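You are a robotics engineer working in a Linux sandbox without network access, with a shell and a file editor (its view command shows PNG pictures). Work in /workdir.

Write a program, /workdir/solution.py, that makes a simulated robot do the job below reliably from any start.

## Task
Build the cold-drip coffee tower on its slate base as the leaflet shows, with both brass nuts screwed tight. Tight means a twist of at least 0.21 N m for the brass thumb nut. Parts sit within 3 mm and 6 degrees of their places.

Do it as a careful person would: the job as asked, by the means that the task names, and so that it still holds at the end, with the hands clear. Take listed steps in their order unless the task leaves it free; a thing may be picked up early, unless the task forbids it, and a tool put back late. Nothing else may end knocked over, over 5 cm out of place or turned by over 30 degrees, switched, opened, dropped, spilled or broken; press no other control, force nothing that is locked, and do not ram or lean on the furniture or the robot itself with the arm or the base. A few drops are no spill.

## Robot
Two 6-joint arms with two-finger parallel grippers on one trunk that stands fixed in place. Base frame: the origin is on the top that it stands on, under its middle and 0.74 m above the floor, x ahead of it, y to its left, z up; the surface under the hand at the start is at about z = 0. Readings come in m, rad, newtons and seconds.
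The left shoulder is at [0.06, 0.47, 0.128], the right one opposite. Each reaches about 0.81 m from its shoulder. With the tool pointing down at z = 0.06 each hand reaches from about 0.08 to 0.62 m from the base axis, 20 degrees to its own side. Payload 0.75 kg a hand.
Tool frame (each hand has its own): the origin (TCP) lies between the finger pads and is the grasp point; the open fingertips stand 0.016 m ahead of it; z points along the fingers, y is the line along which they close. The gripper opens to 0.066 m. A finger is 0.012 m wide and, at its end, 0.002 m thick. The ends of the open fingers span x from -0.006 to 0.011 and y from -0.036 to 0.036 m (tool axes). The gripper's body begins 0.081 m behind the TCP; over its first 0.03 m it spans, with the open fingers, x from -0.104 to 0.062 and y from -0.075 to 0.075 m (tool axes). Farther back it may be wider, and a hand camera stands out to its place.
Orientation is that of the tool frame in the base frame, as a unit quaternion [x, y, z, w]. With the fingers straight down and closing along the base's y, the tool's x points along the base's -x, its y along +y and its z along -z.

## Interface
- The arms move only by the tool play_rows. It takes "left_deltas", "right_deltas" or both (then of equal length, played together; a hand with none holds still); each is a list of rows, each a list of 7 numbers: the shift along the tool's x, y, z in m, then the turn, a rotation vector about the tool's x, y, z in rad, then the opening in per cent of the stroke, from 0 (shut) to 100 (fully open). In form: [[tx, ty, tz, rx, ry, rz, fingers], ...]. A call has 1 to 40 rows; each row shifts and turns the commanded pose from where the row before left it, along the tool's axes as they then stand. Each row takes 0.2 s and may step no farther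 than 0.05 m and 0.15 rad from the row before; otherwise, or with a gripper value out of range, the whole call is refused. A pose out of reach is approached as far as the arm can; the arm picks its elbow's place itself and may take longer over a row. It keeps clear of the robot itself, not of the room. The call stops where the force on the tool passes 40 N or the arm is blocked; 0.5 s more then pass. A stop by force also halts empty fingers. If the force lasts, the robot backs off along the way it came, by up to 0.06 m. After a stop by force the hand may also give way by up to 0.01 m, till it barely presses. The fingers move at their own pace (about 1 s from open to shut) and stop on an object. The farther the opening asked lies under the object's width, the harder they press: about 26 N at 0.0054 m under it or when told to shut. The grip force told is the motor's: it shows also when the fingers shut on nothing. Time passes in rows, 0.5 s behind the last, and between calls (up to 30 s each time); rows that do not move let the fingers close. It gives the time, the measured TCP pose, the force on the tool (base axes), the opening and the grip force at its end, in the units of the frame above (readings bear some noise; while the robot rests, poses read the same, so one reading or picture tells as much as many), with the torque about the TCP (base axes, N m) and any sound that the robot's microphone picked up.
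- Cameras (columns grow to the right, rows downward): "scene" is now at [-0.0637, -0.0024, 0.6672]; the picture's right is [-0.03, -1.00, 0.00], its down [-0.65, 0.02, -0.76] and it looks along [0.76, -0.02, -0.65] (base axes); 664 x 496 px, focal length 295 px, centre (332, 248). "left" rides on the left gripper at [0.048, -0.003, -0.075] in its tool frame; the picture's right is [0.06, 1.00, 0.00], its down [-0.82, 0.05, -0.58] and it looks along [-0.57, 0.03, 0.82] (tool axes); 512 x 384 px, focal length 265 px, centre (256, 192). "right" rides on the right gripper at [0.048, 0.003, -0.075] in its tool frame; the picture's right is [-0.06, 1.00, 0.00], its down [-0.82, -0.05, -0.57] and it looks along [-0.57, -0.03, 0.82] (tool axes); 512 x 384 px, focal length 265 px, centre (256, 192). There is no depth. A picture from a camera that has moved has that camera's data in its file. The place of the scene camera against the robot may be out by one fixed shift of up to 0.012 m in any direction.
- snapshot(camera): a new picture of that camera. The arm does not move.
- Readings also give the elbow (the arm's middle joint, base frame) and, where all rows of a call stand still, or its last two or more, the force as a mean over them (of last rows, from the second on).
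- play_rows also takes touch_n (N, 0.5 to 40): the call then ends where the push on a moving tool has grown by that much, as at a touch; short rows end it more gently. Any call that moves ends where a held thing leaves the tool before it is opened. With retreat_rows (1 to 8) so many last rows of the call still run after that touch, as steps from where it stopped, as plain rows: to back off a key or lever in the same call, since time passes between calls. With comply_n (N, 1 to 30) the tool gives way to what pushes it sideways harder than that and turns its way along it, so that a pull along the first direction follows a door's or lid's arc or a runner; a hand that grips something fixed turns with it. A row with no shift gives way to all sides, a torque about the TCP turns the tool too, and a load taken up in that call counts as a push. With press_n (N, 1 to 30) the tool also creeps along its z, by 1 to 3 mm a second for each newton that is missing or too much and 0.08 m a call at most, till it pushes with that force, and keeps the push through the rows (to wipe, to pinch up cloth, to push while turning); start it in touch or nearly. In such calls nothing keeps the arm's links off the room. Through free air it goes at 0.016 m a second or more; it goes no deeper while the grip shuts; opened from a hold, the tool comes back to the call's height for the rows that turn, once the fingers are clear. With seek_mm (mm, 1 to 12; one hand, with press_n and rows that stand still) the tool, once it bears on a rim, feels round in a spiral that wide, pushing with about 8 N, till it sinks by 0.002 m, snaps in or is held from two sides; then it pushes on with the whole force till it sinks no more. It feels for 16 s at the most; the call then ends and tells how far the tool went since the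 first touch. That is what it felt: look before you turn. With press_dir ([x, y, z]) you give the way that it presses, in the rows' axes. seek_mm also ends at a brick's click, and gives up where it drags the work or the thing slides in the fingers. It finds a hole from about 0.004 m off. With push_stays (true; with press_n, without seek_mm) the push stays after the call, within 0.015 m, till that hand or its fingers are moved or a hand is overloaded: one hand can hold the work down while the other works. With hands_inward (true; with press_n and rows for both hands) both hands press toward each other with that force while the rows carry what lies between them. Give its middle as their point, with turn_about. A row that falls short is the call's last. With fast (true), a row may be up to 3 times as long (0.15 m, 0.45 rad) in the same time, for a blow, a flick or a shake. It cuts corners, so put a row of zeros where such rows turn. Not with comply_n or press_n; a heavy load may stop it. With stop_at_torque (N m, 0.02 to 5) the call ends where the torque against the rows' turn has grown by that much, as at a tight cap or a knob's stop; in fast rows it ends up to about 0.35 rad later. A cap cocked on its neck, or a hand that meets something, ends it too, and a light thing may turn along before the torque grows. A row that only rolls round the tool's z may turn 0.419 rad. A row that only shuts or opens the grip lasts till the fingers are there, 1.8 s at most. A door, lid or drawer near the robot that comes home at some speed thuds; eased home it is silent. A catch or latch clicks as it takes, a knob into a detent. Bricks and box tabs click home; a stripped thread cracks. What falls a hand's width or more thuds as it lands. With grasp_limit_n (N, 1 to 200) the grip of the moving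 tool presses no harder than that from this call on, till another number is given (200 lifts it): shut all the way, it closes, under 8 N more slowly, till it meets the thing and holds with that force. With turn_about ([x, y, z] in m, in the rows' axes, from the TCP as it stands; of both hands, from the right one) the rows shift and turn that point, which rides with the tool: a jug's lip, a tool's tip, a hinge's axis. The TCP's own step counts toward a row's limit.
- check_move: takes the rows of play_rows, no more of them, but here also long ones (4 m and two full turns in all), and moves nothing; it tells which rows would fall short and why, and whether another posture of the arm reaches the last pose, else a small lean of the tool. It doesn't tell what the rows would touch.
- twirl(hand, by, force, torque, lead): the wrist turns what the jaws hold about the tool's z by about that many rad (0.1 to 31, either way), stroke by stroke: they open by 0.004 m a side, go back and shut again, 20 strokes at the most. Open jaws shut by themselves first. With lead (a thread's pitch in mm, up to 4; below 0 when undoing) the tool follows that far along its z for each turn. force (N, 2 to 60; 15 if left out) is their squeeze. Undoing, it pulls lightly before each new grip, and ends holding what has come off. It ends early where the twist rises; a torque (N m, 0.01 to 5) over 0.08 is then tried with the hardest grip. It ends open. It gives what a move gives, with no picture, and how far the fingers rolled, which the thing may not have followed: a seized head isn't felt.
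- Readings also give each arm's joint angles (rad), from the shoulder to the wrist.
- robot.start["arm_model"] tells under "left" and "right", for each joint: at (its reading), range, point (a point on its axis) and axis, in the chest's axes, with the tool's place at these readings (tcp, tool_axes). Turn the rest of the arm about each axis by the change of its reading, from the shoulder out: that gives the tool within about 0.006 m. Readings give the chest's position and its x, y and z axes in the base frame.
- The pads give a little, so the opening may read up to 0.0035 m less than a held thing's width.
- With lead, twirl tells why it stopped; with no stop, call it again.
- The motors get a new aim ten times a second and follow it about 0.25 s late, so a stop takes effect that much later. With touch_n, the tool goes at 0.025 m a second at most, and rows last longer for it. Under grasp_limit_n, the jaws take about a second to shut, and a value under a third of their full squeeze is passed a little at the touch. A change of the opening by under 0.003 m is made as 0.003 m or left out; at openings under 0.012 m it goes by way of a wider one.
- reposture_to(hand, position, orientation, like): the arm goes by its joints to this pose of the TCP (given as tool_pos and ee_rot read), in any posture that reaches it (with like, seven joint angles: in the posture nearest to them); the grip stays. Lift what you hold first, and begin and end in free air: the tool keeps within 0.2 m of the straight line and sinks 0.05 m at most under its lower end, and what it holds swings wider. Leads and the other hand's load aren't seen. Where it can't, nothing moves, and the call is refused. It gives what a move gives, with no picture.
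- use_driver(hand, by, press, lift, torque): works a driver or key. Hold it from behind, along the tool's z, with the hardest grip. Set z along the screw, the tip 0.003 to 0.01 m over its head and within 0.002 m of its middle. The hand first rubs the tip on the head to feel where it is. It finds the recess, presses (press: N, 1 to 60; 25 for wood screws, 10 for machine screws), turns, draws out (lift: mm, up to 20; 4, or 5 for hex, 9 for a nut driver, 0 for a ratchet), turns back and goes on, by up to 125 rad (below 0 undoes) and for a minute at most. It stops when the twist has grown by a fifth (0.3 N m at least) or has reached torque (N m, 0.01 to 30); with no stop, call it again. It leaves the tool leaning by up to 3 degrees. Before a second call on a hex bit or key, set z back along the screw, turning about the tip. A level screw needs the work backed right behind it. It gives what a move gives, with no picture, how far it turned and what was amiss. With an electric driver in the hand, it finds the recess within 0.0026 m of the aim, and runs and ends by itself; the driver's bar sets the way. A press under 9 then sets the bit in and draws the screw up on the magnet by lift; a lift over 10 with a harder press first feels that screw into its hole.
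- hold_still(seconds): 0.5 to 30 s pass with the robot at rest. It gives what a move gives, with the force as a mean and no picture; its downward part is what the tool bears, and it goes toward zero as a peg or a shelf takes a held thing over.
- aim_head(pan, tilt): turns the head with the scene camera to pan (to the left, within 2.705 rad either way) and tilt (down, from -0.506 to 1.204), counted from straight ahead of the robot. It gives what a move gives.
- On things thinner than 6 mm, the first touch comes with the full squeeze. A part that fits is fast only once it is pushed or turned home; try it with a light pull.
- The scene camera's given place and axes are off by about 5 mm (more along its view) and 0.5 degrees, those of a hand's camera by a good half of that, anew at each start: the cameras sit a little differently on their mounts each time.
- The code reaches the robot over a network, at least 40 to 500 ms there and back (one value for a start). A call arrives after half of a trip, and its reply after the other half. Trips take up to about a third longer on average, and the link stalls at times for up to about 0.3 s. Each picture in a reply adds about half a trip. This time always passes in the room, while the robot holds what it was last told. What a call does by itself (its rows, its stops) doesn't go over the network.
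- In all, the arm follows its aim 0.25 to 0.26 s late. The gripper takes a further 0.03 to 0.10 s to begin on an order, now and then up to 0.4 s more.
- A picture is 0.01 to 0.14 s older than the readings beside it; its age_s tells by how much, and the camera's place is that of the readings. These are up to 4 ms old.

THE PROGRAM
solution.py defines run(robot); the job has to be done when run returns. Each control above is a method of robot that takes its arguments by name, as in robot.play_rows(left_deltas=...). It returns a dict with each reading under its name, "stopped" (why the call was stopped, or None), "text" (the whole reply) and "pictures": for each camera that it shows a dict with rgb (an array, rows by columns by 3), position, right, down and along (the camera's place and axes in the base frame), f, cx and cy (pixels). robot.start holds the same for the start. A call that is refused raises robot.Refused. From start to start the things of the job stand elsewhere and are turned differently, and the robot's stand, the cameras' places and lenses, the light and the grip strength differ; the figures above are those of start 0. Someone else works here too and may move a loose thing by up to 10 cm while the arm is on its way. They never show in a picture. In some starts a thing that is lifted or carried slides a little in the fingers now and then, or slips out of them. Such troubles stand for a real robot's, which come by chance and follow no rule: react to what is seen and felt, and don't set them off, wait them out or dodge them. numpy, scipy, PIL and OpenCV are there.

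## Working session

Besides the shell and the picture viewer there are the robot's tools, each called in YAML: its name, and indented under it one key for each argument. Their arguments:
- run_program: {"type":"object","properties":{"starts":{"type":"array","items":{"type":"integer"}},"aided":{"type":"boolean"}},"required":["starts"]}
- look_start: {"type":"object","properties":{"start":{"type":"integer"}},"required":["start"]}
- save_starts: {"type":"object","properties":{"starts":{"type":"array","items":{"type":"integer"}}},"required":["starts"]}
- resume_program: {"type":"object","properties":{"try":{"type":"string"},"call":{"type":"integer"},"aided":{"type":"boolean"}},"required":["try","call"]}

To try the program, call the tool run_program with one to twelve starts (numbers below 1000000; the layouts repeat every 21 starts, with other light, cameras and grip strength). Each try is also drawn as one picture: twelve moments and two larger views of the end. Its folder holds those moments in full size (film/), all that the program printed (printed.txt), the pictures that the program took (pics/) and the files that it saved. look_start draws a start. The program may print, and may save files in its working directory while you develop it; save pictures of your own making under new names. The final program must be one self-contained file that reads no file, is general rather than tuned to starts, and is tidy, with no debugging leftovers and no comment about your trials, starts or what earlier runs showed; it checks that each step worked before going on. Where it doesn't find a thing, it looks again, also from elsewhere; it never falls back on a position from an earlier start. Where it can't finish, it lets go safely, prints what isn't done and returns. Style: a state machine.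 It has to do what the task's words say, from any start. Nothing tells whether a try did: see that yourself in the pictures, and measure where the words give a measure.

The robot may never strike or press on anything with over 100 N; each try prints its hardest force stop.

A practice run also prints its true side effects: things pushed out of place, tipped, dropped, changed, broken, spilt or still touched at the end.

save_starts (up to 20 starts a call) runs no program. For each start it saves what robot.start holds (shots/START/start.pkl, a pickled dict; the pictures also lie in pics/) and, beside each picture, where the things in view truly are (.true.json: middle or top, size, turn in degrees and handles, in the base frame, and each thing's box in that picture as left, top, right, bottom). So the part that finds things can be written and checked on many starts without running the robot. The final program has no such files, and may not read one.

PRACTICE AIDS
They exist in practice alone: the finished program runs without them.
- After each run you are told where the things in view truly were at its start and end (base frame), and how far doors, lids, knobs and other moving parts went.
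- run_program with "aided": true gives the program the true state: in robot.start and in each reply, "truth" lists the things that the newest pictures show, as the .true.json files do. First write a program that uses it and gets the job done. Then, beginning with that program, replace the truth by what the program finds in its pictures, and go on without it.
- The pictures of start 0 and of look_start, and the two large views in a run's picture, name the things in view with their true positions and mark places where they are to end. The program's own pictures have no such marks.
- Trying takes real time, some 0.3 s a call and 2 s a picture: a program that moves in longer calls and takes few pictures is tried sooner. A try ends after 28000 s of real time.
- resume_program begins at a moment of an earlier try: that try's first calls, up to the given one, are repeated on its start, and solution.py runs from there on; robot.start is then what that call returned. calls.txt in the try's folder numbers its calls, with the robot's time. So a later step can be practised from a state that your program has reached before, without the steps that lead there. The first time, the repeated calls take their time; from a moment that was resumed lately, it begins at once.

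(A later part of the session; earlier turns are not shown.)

run_program:
  starts: [43,45,56,60,23,25,27,28,29]
  aided: true

```text
start 43: the program ran to its end; ended at 2800 s after 952 calls; force stops 0; side effects: none; picture: runs/034_start43/film.png
truly, at the start (base frame, m): slate tower base middle [0.509, -0.001, 0.013], turned -63.0 degrees; cherry post middle [0.541, -0.436, 0.026], turned 104.0 degrees; cherry post middle [0.529, -0.387, 0.026], turned 104.0 degrees; wide tower shelf middle [0.519, -0.318, 0.021], turned -166.0 degrees; narrow tower shelf middle [0.499, -0.24, 0.021], turned -166.0 degrees; amber glass carafe middle [0.413, 0.163, 0.04], turned -106.0 degrees; china funnel middle [0.66, -0.005, 0.015], turned 147.0 degrees; glass brewing beaker middle [0.438, 0.266, 0.032], turned 92.0 degrees; steel coffee sieve middle [0.528, 0.269, 0.029], turned 92.0 degrees; drip spreader middle [0.616, 0.173, 0.022], turned 92.0 degrees; brass dripper middle [0.524, 0.367, 0.031], turned 92.0 degrees; blue water globe middle [0.432, 0.389, 0.042], turned -73.0 degrees; cherry globe stopper middle [0.609, 0.369, 0.022], turned 92.0 degrees; brass thumb nut middle [0.613, 0.241, 0.017], turned 92.0 degrees; brass thumb nut middle [0.6, 0.292, 0.017], turned 55.0 degrees; coffee tower leaflet middle [0.217, -0.026, 0.133], turned 92.0 degrees
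truly, at the end (base frame, m): slate tower base middle [0.427, -0.015, 0.013], turned -106.0 degrees; cherry post middle [0.445, 0.047, 0.119], turned -17.0 degrees; cherry post middle [0.409, -0.077, 0.119], turned -18.0 degrees; wide tower shelf middle [0.427, -0.015, 0.132], turned -106.0 degrees; narrow tower shelf middle [0.428, -0.016, 0.212], turned -105.0 degrees; amber glass carafe middle [0.427, -0.015, 0.052], turned -164.0 degrees; china funnel middle [0.428, -0.015, 0.083], turned -164.0 degrees; glass brewing beaker middle [0.426, -0.016, 0.128], turned 20.0 degrees; steel coffee sieve middle [0.426, -0.016, 0.141], turned 40.0 degrees; drip spreader middle [0.426, -0.016, 0.166], turned 52.0 degrees; brass dripper middle [0.428, -0.015, 0.211], turned 106.0 degrees; blue water globe middle [0.428, -0.016, 0.255], turned -152.0 degrees; cherry globe stopper middle [0.427, -0.016, 0.295], turned 73.0 degrees; brass thumb nut middle [0.445, 0.047, 0.226], turned 2.0 degrees; brass thumb nut middle [0.41, -0.077, 0.226], turned 62.0 degrees; small red t-shirt middle [0.528, -0.73, 0.039], its own corners (two of the hem, then the upper outer ends) [[0.574, -0.723, 0.007], [0.533, -0.718, 0.005], [0.48, -0.66, 0.005], [0.552, -0.832, 0.005]], the middle of its top edge [0.475, -0.746, 0.011], 20% lying open
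952 The tower is built.

start 45: the program ran to its end; ended at 3383 s after 1192 calls; force stops 0; side effects: none; picture: runs/034_start45/film.png
truly, at the start (base frame, m): slate tower base middle [0.587, 0.032, 0.013], turned -21.0 degrees; cherry post middle [0.611, -0.379, 0.026], turned 115.0 degrees; cherry post middle [0.59, -0.334, 0.026], turned 115.0 degrees; wide tower shelf middle [0.566, -0.268, 0.021], turned -155.0 degrees; narrow tower shelf middle [0.532, -0.196, 0.021], turned -155.0 degrees; amber glass carafe middle [0.428, 0.181, 0.04], turned 99.0 degrees; china funnel middle [0.517, 0.195, 0.024], turned 99.0 degrees; glass brewing beaker middle [0.412, 0.277, 0.032], turned 99.0 degrees; steel coffee sieve middle [0.374, 0.442, 0.02], turned -164.0 degrees; drip spreader middle [0.601, 0.209, 0.022], turned 99.0 degrees; brass dripper middle [0.485, 0.389, 0.031], turned 99.0 degrees; blue water globe middle [0.453, 0.329, 0.035], turned -131.0 degrees; cherry globe stopper middle [0.568, 0.403, 0.022], turned 99.0 degrees; brass thumb nut middle [0.589, 0.276, 0.017], turned 99.0 degrees; brass thumb nut middle [0.586, 0.326, 0.017], turned -44.0 degrees; coffee tower leaflet middle [0.242, -0.061, 0.133], turned 99.0 degrees
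truly, at the end (base frame, m): slate tower base middle [0.435, -0.005, 0.013], turned 10.0 degrees; cherry post middle [0.371, -0.016, 0.119], turned 7.0 degrees; cherry post middle [0.499, 0.006, 0.119], turned 9.0 degrees; wide tower shelf middle [0.435, -0.004, 0.132], turned -170.0 degrees; narrow tower shelf middle [0.435, -0.005, 0.212], turned -170.0 degrees; amber glass carafe middle [0.436, -0.005, 0.052], turned 140.0 degrees; china funnel middle [0.435, -0.005, 0.083], turned -3.0 degrees; glass brewing beaker middle [0.435, -0.004, 0.128], turned 173.0 degrees; steel coffee sieve middle [0.434, -0.004, 0.141], turned -136.0 degrees; drip spreader middle [0.434, -0.004, 0.166], turned 92.0 degrees; brass dripper middle [0.435, -0.005, 0.211], turned 103.0 degrees; blue water globe middle [0.435, -0.005, 0.255], turned 178.0 degrees; cherry globe stopper middle [0.435, -0.006, 0.295], turned 95.0 degrees; brass thumb nut middle [0.372, -0.016, 0.226], turned 4.0 degrees; brass thumb nut middle [0.499, 0.006, 0.226], turned -36.0 degrees; small red t-shirt middle [0.633, -0.698, 0.039], its own corners (two of the hem, then the upper outer ends) [[0.678, -0.685, 0.007], [0.636, -0.685, 0.005], [0.576, -0.634, 0.005], [0.67, -0.795, 0.005]], the middle of its top edge [0.583, -0.721, 0.011], 20% lying open
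271 PUT: the post does not go down
1192 The tower is built.

start 56: the program ran to its end; ended at 3512 s after 1153 calls; force stops 0; side effects: none; picture: runs/034_start56/film.png
truly, at the start (base frame, m): slate tower base middle [0.5, 0.067, 0.013], turned 99.0 degrees; cherry post middle [0.5, -0.378, 0.026], turned 98.0 degrees; cherry post middle [0.493, -0.328, 0.026], turned 98.0 degrees; wide tower shelf middle [0.49, -0.258, 0.021], turned -172.0 degrees; narrow tower shelf middle [0.479, -0.179, 0.021], turned -172.0 degrees; amber glass carafe middle [0.348, 0.226, 0.037], turned 81.0 degrees; china funnel middle [0.624, 0.073, 0.015], turned -152.0 degrees; glass brewing beaker middle [0.397, 0.322, 0.032], turned 95.0 degrees; steel coffee sieve middle [0.574, 0.316, 0.028], turned 96.0 degrees; drip spreader middle [0.58, 0.24, 0.022], turned 95.0 degrees; brass dripper middle [0.527, 0.465, 0.025], turned -58.0 degrees; blue water globe middle [0.388, 0.42, 0.043], turned 95.0 degrees; cherry globe stopper middle [0.563, 0.435, 0.022], turned 95.0 degrees; brass thumb nut middle [0.414, 0.49, 0.009], turned -91.0 degrees; brass thumb nut middle [0.502, 0.373, 0.017], turned 45.0 degrees; coffee tower leaflet middle [0.193, 0.029, 0.133], turned 90.0 degrees
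truly, at the end (base frame, m): slate tower base middle [0.412, -0.038, 0.013], turned 179.0 degrees; cherry post middle [0.348, -0.036, 0.119], turned -4.0 degrees; wide tower shelf middle [0.412, -0.037, 0.132], turned 179.0 degrees; narrow tower shelf middle [0.412, -0.038, 0.211], turned 179.0 degrees; amber glass carafe middle [0.412, -0.037, 0.052], turned 139.0 degrees; china funnel middle [0.412, -0.037, 0.083], turned -167.0 degrees; glass brewing beaker middle [0.412, -0.037, 0.128], turned -75.0 degrees; steel coffee sieve middle [0.412, -0.037, 0.141], turned 63.0 degrees; drip spreader middle [0.412, -0.037, 0.166], turned 98.0 degrees; brass dripper middle [0.412, -0.038, 0.21], turned -122.0 degrees; blue water globe middle [0.413, -0.038, 0.254], turned 110.0 degrees; cherry globe stopper middle [0.413, -0.039, 0.294], turned 79.0 degrees; brass thumb nut middle [0.477, -0.039, 0.226], turned -84.0 degrees; brass thumb nut middle [0.348, -0.036, 0.226], turned 38.0 degrees; small red t-shirt middle [0.542, -0.667, 0.039], its own corners (two of the hem, then the upper outer ends) [[0.587, -0.658, 0.007], [0.545, -0.655, 0.005], [0.49, -0.599, 0.005], [0.57, -0.767, 0.005]], the middle of its top edge [0.49, -0.686, 0.011], 20% lying open; wash tray middle [0.538, -0.674, 0.016], turned 95.0 degrees
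1153 The tower is built.

start 60: the program ran to its end; ended at 4311 s after 1331 calls; force stops 0; side effects: none; picture: runs/034_start60/film.png
truly, at the start (base frame, m): slate tower base middle [0.555, -0.052, 0.013], turned -20.0 degrees; cherry post middle [0.541, -0.429, 0.026], turned 98.0 degrees; cherry post middle [0.534, -0.38, 0.026], turned 98.0 degrees; wide tower shelf middle [0.531, -0.309, 0.021], turned -172.0 degrees; narrow tower shelf middle [0.519, -0.23, 0.021], turned -172.0 degrees; amber glass carafe middle [0.38, 0.15, 0.04], turned 27.0 degrees; china funnel middle [0.506, 0.143, 0.024], turned 92.0 degrees; glass brewing beaker middle [0.294, 0.337, 0.023], turned 167.0 degrees; steel coffee sieve middle [0.502, 0.241, 0.029], turned 92.0 degrees; drip spreader middle [0.635, 0.09, 0.013], turned -159.0 degrees; blue water globe middle [0.407, 0.336, 0.043], turned 94.0 degrees; cherry globe stopper middle [0.583, 0.343, 0.022], turned 92.0 degrees; brass thumb nut middle [0.646, 0.194, 0.014], turned 95.0 degrees; brass thumb nut middle [0.586, 0.275, 0.017], turned 92.0 degrees; coffee tower leaflet middle [0.197, -0.091, 0.133], turned 93.0 degrees; tower glassware board middle [0.497, 0.241, 0.021], turned 92.0 degrees
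truly, at the end (base frame, m): slate tower base middle [0.445, -0.051, 0.013], turned 3.0 degrees; cherry post middle [0.38, -0.054, 0.119], turned -90.0 degrees; wide tower shelf middle [0.445, -0.05, 0.132], turned -177.0 degrees; narrow tower shelf middle [0.445, -0.051, 0.211], turned -176.0 degrees; amber glass carafe middle [0.445, -0.051, 0.052], turned 19.0 degrees; china funnel middle [0.445, -0.051, 0.083], turned -32.0 degrees; glass brewing beaker middle [0.445, -0.05, 0.128], turned -163.0 degrees; steel coffee sieve middle [0.444, -0.051, 0.141], turned 110.0 degrees; drip spreader middle [0.444, -0.05, 0.166], turned -175.0 degrees; brass dripper middle [0.445, -0.052, 0.21], turned 122.0 degrees; blue water globe middle [0.445, -0.053, 0.254], turned 18.0 degrees; cherry globe stopper middle [0.444, -0.053, 0.294], turned 109.0 degrees; brass thumb nut middle [0.38, -0.054, 0.226], turned -5.0 degrees; brass thumb nut middle [0.509, -0.047, 0.226], turned 103.0 degrees; small red t-shirt middle [0.51, -0.758, 0.039], its own corners (two of the hem, then the upper outer ends) [[0.556, -0.75, 0.007], [0.515, -0.745, 0.005], [0.462, -0.687, 0.005], [0.534, -0.859, 0.005]], the middle of its top edge [0.458, -0.774, 0.011], 20% lying open; wash tray middle [0.507, -0.764, 0.016], turned 92.0 degrees
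316 PUT: the post does not go down
323 SET_DOWN: the post has slipped out of the hand
354 SET_DOWN: the post has slipped out of the hand
1331 The tower is built.

start 23: the program ran to its end; ended at 3798 s after 1308 calls; force stops 2, the hardest at 42 N; side effects: none; picture: runs/034_start23/film.png
truly, at the start (base frame, m): slate tower base middle [0.443, -0.109, 0.013], turned 95.0 degrees; cherry post middle [0.402, -0.525, 0.026], turned 88.0 degrees; cherry post middle [0.403, -0.475, 0.026], turned 88.0 degrees; wide tower shelf middle [0.412, -0.405, 0.021], turned 178.0 degrees; narrow tower shelf middle [0.415, -0.325, 0.021], turned 178.0 degrees; amber glass carafe middle [0.361, 0.094, 0.036], turned -23.0 degrees; china funnel middle [0.513, 0.07, 0.024], turned 80.0 degrees; glass brewing beaker middle [0.32, 0.293, 0.023], turned -40.0 degrees; steel coffee sieve middle [0.53, 0.167, 0.029], turned 80.0 degrees; drip spreader middle [0.597, 0.055, 0.022], turned 80.0 degrees; brass dripper middle [0.555, 0.226, 0.03], turned -111.0 degrees; blue water globe middle [0.49, 0.29, 0.042], turned -101.0 degrees; cherry globe stopper middle [0.631, 0.248, 0.022], turned 80.0 degrees; brass thumb nut middle [0.576, 0.323, 0.014], turned 162.0 degrees; brass thumb nut middle [0.63, 0.192, 0.017], turned -107.0 degrees; coffee tower leaflet middle [0.157, -0.136, 0.133], turned 75.0 degrees
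truly, at the end (base frame, m): slate tower base middle [0.441, -0.162, 0.013], turned 50.0 degrees; cherry post middle [0.482, -0.113, 0.119], turned -131.0 degrees; cherry post middle [0.399, -0.212, 0.119], turned 47.0 degrees; wide tower shelf middle [0.44, -0.162, 0.132], turned -130.0 degrees; narrow tower shelf middle [0.441, -0.162, 0.211], turned -130.0 degrees; amber glass carafe middle [0.441, -0.162, 0.052], turned -163.0 degrees; china funnel middle [0.441, -0.162, 0.083], turned 14.0 degrees; glass brewing beaker middle [0.44, -0.161, 0.128], turned 43.0 degrees; steel coffee sieve middle [0.439, -0.161, 0.141], turned 85.0 degrees; drip spreader middle [0.439, -0.161, 0.166], turned 111.0 degrees; brass dripper middle [0.441, -0.162, 0.21], turned 124.0 degrees; blue water globe middle [0.442, -0.162, 0.254], turned -54.0 degrees; cherry globe stopper middle [0.442, -0.161, 0.294], turned 45.0 degrees; brass thumb nut middle [0.482, -0.113, 0.226], turned 51.0 degrees; brass thumb nut middle [0.399, -0.212, 0.226], turned 175.0 degrees; small red t-shirt middle [0.326, -0.811, 0.039], its own corners (two of the hem, then the upper outer ends) [[0.372, -0.814, 0.007], [0.333, -0.8, 0.005], [0.293, -0.732, 0.005], [0.328, -0.915, 0.005]], the middle of its top edge [0.271, -0.816, 0.011], 20% lying open
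170 HAUL: the right arm fell short: stopped in row 8 (right hand): the force on the tool passed its limi
199 HAUL: the right arm fell short: stopped in row 7 (right hand): the force on the tool passed its limi
346 PUT: the post does not go down
513 TAKE: there is no free way for the left arm
553 TAKE: the stopper is not where it was
1308 The tower is built.

start 25: the program ran to its end; ended at 4066 s after 1354 calls; force stops 0; side effects: none; picture: runs/034_start25/film.png
truly, at the start (base frame, m): slate tower base middle [0.55, -0.033, 0.013], turned -114.0 degrees; cherry post middle [0.464, -0.417, 0.026], turned 86.0 degrees; cherry post middle [0.468, -0.367, 0.026], turned 86.0 degrees; wide tower shelf middle [0.48, -0.297, 0.021], turned 176.0 degrees; narrow tower shelf middle [0.486, -0.218, 0.021], turned 176.0 degrees; amber glass carafe middle [0.429, 0.153, 0.04], turned 88.0 degrees; china funnel middle [0.519, 0.151, 0.024], turned 88.0 degrees; glass brewing beaker middle [0.432, 0.251, 0.032], turned 88.0 degrees; steel coffee sieve middle [0.594, 0.425, 0.02], turned 78.0 degrees; drip spreader middle [0.604, 0.148, 0.022], turned 88.0 degrees; brass dripper middle [0.468, 0.319, 0.025], turned -68.0 degrees; blue water globe middle [0.405, 0.339, 0.042], turned 126.0 degrees; cherry globe stopper middle [0.61, 0.344, 0.022], turned 88.0 degrees; brass thumb nut middle [0.606, 0.216, 0.017], turned 88.0 degrees; brass thumb nut middle [0.608, 0.276, 0.017], turned 88.0 degrees; coffee tower leaflet middle [0.2, 0.006, 0.133], turned 90.0 degrees
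truly, at the end (base frame, m): slate tower base middle [0.44, -0.02, 0.013], turned -158.0 degrees; cherry post middle [0.379, -0.044, 0.119], turned 19.0 degrees; cherry post middle [0.499, 0.005, 0.119], turned 22.0 degrees; wide tower shelf middle [0.439, -0.019, 0.132], turned -158.0 degrees; narrow tower shelf middle [0.44, -0.02, 0.211], turned -157.0 degrees; amber glass carafe middle [0.439, -0.019, 0.052], turned 140.0 degrees; china funnel middle [0.44, -0.019, 0.083], turned 0.0 degrees; glass brewing beaker middle [0.438, -0.019, 0.128], turned 170.0 degrees; steel coffee sieve middle [0.438, -0.019, 0.141], turned 85.0 degrees; drip spreader middle [0.438, -0.018, 0.166], turned 49.0 degrees; brass dripper middle [0.44, -0.019, 0.21], turned 72.0 degrees; blue water globe middle [0.44, -0.02, 0.254], turned 160.0 degrees; cherry globe stopper middle [0.44, -0.021, 0.295], turned 80.0 degrees; brass thumb nut middle [0.499, 0.005, 0.226], turned 58.0 degrees; brass thumb nut middle [0.379, -0.044, 0.226], turned 1.0 degrees; small red t-shirt middle [0.46, -0.749, 0.039], its own corners (two of the hem, then the upper outer ends) [[0.506, -0.744, 0.007], [0.466, -0.736, 0.005], [0.416, -0.675, 0.005], [0.477, -0.851, 0.005]], the middle of its top edge [0.406, -0.761, 0.011], 20% lying open
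258 PUT: the post does not go down
345 PUT: the post does not go down
1354 The tower is built.

start 27: the program ran to its end; ended at 2929 s after 1029 calls; force stops 0; side effects: none; picture: runs/034_start27/film.png
truly, at the start (base frame, m): slate tower base middle [0.503, 0.037, 0.013], turned 106.0 degrees; cherry post middle [0.535, -0.37, 0.026], turned 82.0 degrees; cherry post middle [0.542, -0.32, 0.026], turned 82.0 degrees; wide tower shelf middle [0.558, -0.252, 0.021], turned 172.0 degrees; narrow tower shelf middle [0.568, -0.172, 0.021], turned 172.0 degrees; amber glass carafe middle [0.368, 0.175, 0.04], turned 68.0 degrees; china funnel middle [0.635, 0.023, 0.015], turned 39.0 degrees; glass brewing beaker middle [0.36, 0.308, 0.032], turned 102.0 degrees; steel coffee sieve middle [0.448, 0.327, 0.029], turned 102.0 degrees; drip spreader middle [0.552, 0.249, 0.022], turned 102.0 degrees; brass dripper middle [0.446, 0.453, 0.03], turned -131.0 degrees; blue water globe middle [0.343, 0.444, 0.042], turned -26.0 degrees; cherry globe stopper middle [0.511, 0.44, 0.022], turned 102.0 degrees; brass thumb nut middle [0.537, 0.315, 0.017], turned 102.0 degrees; brass thumb nut middle [0.331, 0.365, 0.017], turned -119.0 degrees; coffee tower leaflet middle [0.198, -0.054, 0.133], turned 103.0 degrees
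truly, at the end (base frame, m): slate tower base middle [0.467, 0.02, 0.013], turned 85.0 degrees; cherry post middle [0.462, -0.045, 0.119], turned -7.0 degrees; cherry post middle [0.473, 0.084, 0.119], turned -7.0 degrees; wide tower shelf middle [0.467, 0.02, 0.132], turned -95.0 degrees; narrow tower shelf middle [0.468, 0.02, 0.212], turned -95.0 degrees; amber glass carafe middle [0.467, 0.021, 0.052], turned 74.0 degrees; china funnel middle [0.468, 0.021, 0.083], turned 91.0 degrees; glass brewing beaker middle [0.467, 0.02, 0.128], turned 38.0 degrees; steel coffee sieve middle [0.467, 0.019, 0.141], turned 32.0 degrees; drip spreader middle [0.468, 0.019, 0.166], turned 58.0 degrees; brass dripper middle [0.468, 0.019, 0.211], turned -106.0 degrees; blue water globe middle [0.469, 0.018, 0.255], turned 12.0 degrees; cherry globe stopper middle [0.469, 0.018, 0.296], turned 76.0 degrees; brass thumb nut middle [0.473, 0.084, 0.226], turned 123.0 degrees; brass thumb nut middle [0.462, -0.044, 0.226], turned 68.0 degrees; small red t-shirt middle [0.627, -0.656, 0.039], its own corners (two of the hem, then the upper outer ends) [[0.67, -0.641, 0.007], [0.629, -0.643, 0.005], [0.567, -0.595, 0.005], [0.668, -0.752, 0.005]], the middle of its top edge [0.577, -0.681, 0.011], 20% lying open
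190 TAKE: a straight move leaves the arm's reach
686 PUT: a straight move leaves the arm's reach
1029 The tower is built.

start 28: the program ran to its end; ended at 3179 s after 1081 calls; force stops 0; side effects: none; picture: runs/034_start28/film.png
truly, at the start (base frame, m): slate tower base middle [0.503, -0.029, 0.013], turned -16.0 degrees; cherry post middle [0.505, -0.408, 0.026], turned 93.0 degrees; cherry post middle [0.502, -0.358, 0.026], turned 93.0 degrees; wide tower shelf middle [0.505, -0.288, 0.021], turned -177.0 degrees; narrow tower shelf middle [0.501, -0.208, 0.021], turned -177.0 degrees; amber glass carafe middle [0.401, 0.127, 0.04], turned -24.0 degrees; china funnel middle [0.659, -0.001, 0.015], turned 85.0 degrees; glass brewing beaker middle [0.44, 0.259, 0.032], turned 90.0 degrees; steel coffee sieve middle [0.53, 0.26, 0.029], turned 90.0 degrees; drip spreader middle [0.616, 0.162, 0.022], turned 90.0 degrees; brass dripper middle [0.547, 0.432, 0.013], turned 163.0 degrees; blue water globe middle [0.449, 0.387, 0.042], turned 42.0 degrees; cherry globe stopper middle [0.614, 0.358, 0.022], turned 90.0 degrees; brass thumb nut middle [0.673, 0.273, 0.009], turned -153.0 degrees; brass thumb nut middle [0.601, 0.306, 0.017], turned 81.0 degrees; coffee tower leaflet middle [0.223, 0.055, 0.133], turned 86.0 degrees
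truly, at the end (base frame, m): slate tower base middle [0.442, -0.037, 0.013], turned -3.0 degrees; cherry post middle [0.378, -0.034, 0.119], turned -6.0 degrees; cherry post middle [0.507, -0.041, 0.119], turned -4.0 degrees; wide tower shelf middle [0.442, -0.038, 0.132], turned 177.0 degrees; narrow tower shelf middle [0.442, -0.038, 0.211], turned 177.0 degrees; amber glass carafe middle [0.442, -0.037, 0.052], turned -38.0 degrees; china funnel middle [0.442, -0.037, 0.083], turned 15.0 degrees; glass brewing beaker middle [0.443, -0.038, 0.128], turned -59.0 degrees; steel coffee sieve middle [0.443, -0.038, 0.141], turned 85.0 degrees; drip spreader middle [0.443, -0.039, 0.166], turned 68.0 degrees; brass dripper middle [0.442, -0.037, 0.21], turned 42.0 degrees; blue water globe middle [0.442, -0.038, 0.254], turned 62.0 degrees; cherry globe stopper middle [0.442, -0.038, 0.294], turned 92.0 degrees; brass thumb nut middle [0.378, -0.034, 0.226], turned 138.0 degrees; brass thumb nut middle [0.507, -0.041, 0.226], turned 108.0 degrees; small red t-shirt middle [0.505, -0.739, 0.039], its own corners (two of the hem, then the upper outer ends) [[0.551, -0.733, 0.007], [0.51, -0.727, 0.005], [0.459, -0.667, 0.005], [0.526, -0.841, 0.005]], the middle of its top edge [0.452, -0.753, 0.011], 20% lying open
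201 TAKE: a straight move leaves the arm's reach
827 SCREW: the right arm fell short: stopped in row 15 (right hand): the held thing left the tool; the c
1081 The tower is built.

start 29: the program ran to its end; ended at 4373 s after 1687 calls; force stops 0; side effects: none; picture: runs/034_start29/film.png
truly, at the start (base frame, m): slate tower base middle [0.56, -0.016, 0.013], turned 25.0 degrees; cherry post middle [0.495, -0.386, 0.026], turned 102.0 degrees; cherry post middle [0.485, -0.337, 0.026], turned 102.0 degrees; wide tower shelf middle [0.477, -0.267, 0.021], turned -168.0 degrees; narrow tower shelf middle [0.46, -0.189, 0.021], turned -168.0 degrees; amber glass carafe middle [0.339, 0.21, 0.04], turned 32.0 degrees; china funnel middle [0.476, 0.183, 0.024], turned 97.0 degrees; glass brewing beaker middle [0.282, 0.37, 0.023], turned 170.0 degrees; steel coffee sieve middle [0.465, 0.28, 0.029], turned 97.0 degrees; drip spreader middle [0.61, 0.183, 0.018], turned -167.0 degrees; brass dripper middle [0.453, 0.377, 0.031], turned 97.0 degrees; blue water globe middle [0.389, 0.431, 0.028], turned 165.0 degrees; cherry globe stopper middle [0.538, 0.387, 0.022], turned 97.0 degrees; brass thumb nut middle [0.553, 0.26, 0.017], turned 97.0 degrees; brass thumb nut middle [0.546, 0.32, 0.017], turned 97.0 degrees; coffee tower leaflet middle [0.171, 0.006, 0.133], turned 93.0 degrees
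truly, at the end (base frame, m): slate tower base middle [0.469, -0.037, 0.013], turned 18.0 degrees; cherry post middle [0.408, -0.057, 0.119], turned 16.0 degrees; cherry post middle [0.531, -0.016, 0.119], turned 17.0 degrees; wide tower shelf middle [0.47, -0.036, 0.132], turned -161.0 degrees; narrow tower shelf middle [0.469, -0.037, 0.211], turned -161.0 degrees; amber glass carafe middle [0.47, -0.037, 0.052], turned 76.0 degrees; china funnel middle [0.47, -0.038, 0.083], turned -18.0 degrees; glass brewing beaker middle [0.47, -0.037, 0.128], turned 151.0 degrees; steel coffee sieve middle [0.469, -0.037, 0.141], turned 126.0 degrees; drip spreader middle [0.469, -0.038, 0.166], turned 163.0 degrees; brass dripper middle [0.469, -0.037, 0.21], turned 95.0 degrees; blue water globe middle [0.468, -0.037, 0.254], turned 77.0 degrees; cherry globe stopper middle [0.469, -0.037, 0.295], turned 112.0 degrees; brass thumb nut middle [0.408, -0.057, 0.226], turned 108.0 degrees; brass thumb nut middle [0.531, -0.016, 0.226], turned 134.0 degrees; small red t-shirt middle [0.55, -0.715, 0.039], its own corners (two of the hem, then the upper outer ends) [[0.595, -0.704, 0.007], [0.553, -0.703, 0.005], [0.496, -0.649, 0.005], [0.582, -0.814, 0.005]], the middle of its top edge [0.498, -0.736, 0.011], 20% lying open
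230 PUT: the post does not go down
352 PUT: the post does not go down
444 PUT: the post does not go down
572 PUT: the post does not go down
658 PUT: the post does not go down
743 PUT: the post does not go down
945 TAKE: the beaker has slipped out of the hand
1687 The tower is built.
aborted
```

```bash
cd /workdir && ls && wc -l src/*
```

```text
__pycache__
aid.py
am.py
b1.pkl
b1.py
b1c.pkl
b2.pkl
b2.py
build.py
bundle.py
camerr.pkl
camerr.py
col.pkl
col.py
ctl.py
d.py
dev.py
drag1.py
drag2.py
dry.py
e.py
e1_.py
e8a.py
e8b.py
e8c.py
ed.py
f1.py
f2.py
f3.py
f3.sh
f4.py
f5.py
fingercal.py
full.py
g1.py
g2.py
g3.py
g4.py
g5.py
h1.py
harness.py
kin.py
legs.py
lg.sh
main1.py
mock.py
mounts.pkl
nut1.py
nut2.py
nut3.py
nut4.py
nuty.py
ov.py
p1.py
p2.py
pics
plot.py
prof.py
puts.py
rec.py
replay.py
rp.py
runs
s1.py
shapes.py
sheet.py
shots
simc.py
slips.py
sol.py
solution.py
src
start0
sv.py
t.py
t1.py
t2.py
t2_.py
t3.py
t4.py
t5.py
t6.py
t7.py
t8.py
tab.py
tilts.py
tm.py
top.py
v
vis.py
vt.py
w1.py
worlds
zoom.py
   115 src/10_frames.py
    59 src/15_kinematics.py
   184 src/20_solids.py
    70 src/25_things.py
   124 src/27_kinds.py
   165 src/30_fitting.py
   201 src/35_scene.py
   206 src/38_finding.py
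   191 src/40_arm.py
   282 src/45_planning.py
    93 src/47_siting.py
   251 src/50_bench.py
   272 src/60_skills.py
   182 src/70_machine.py
  2395 total
```

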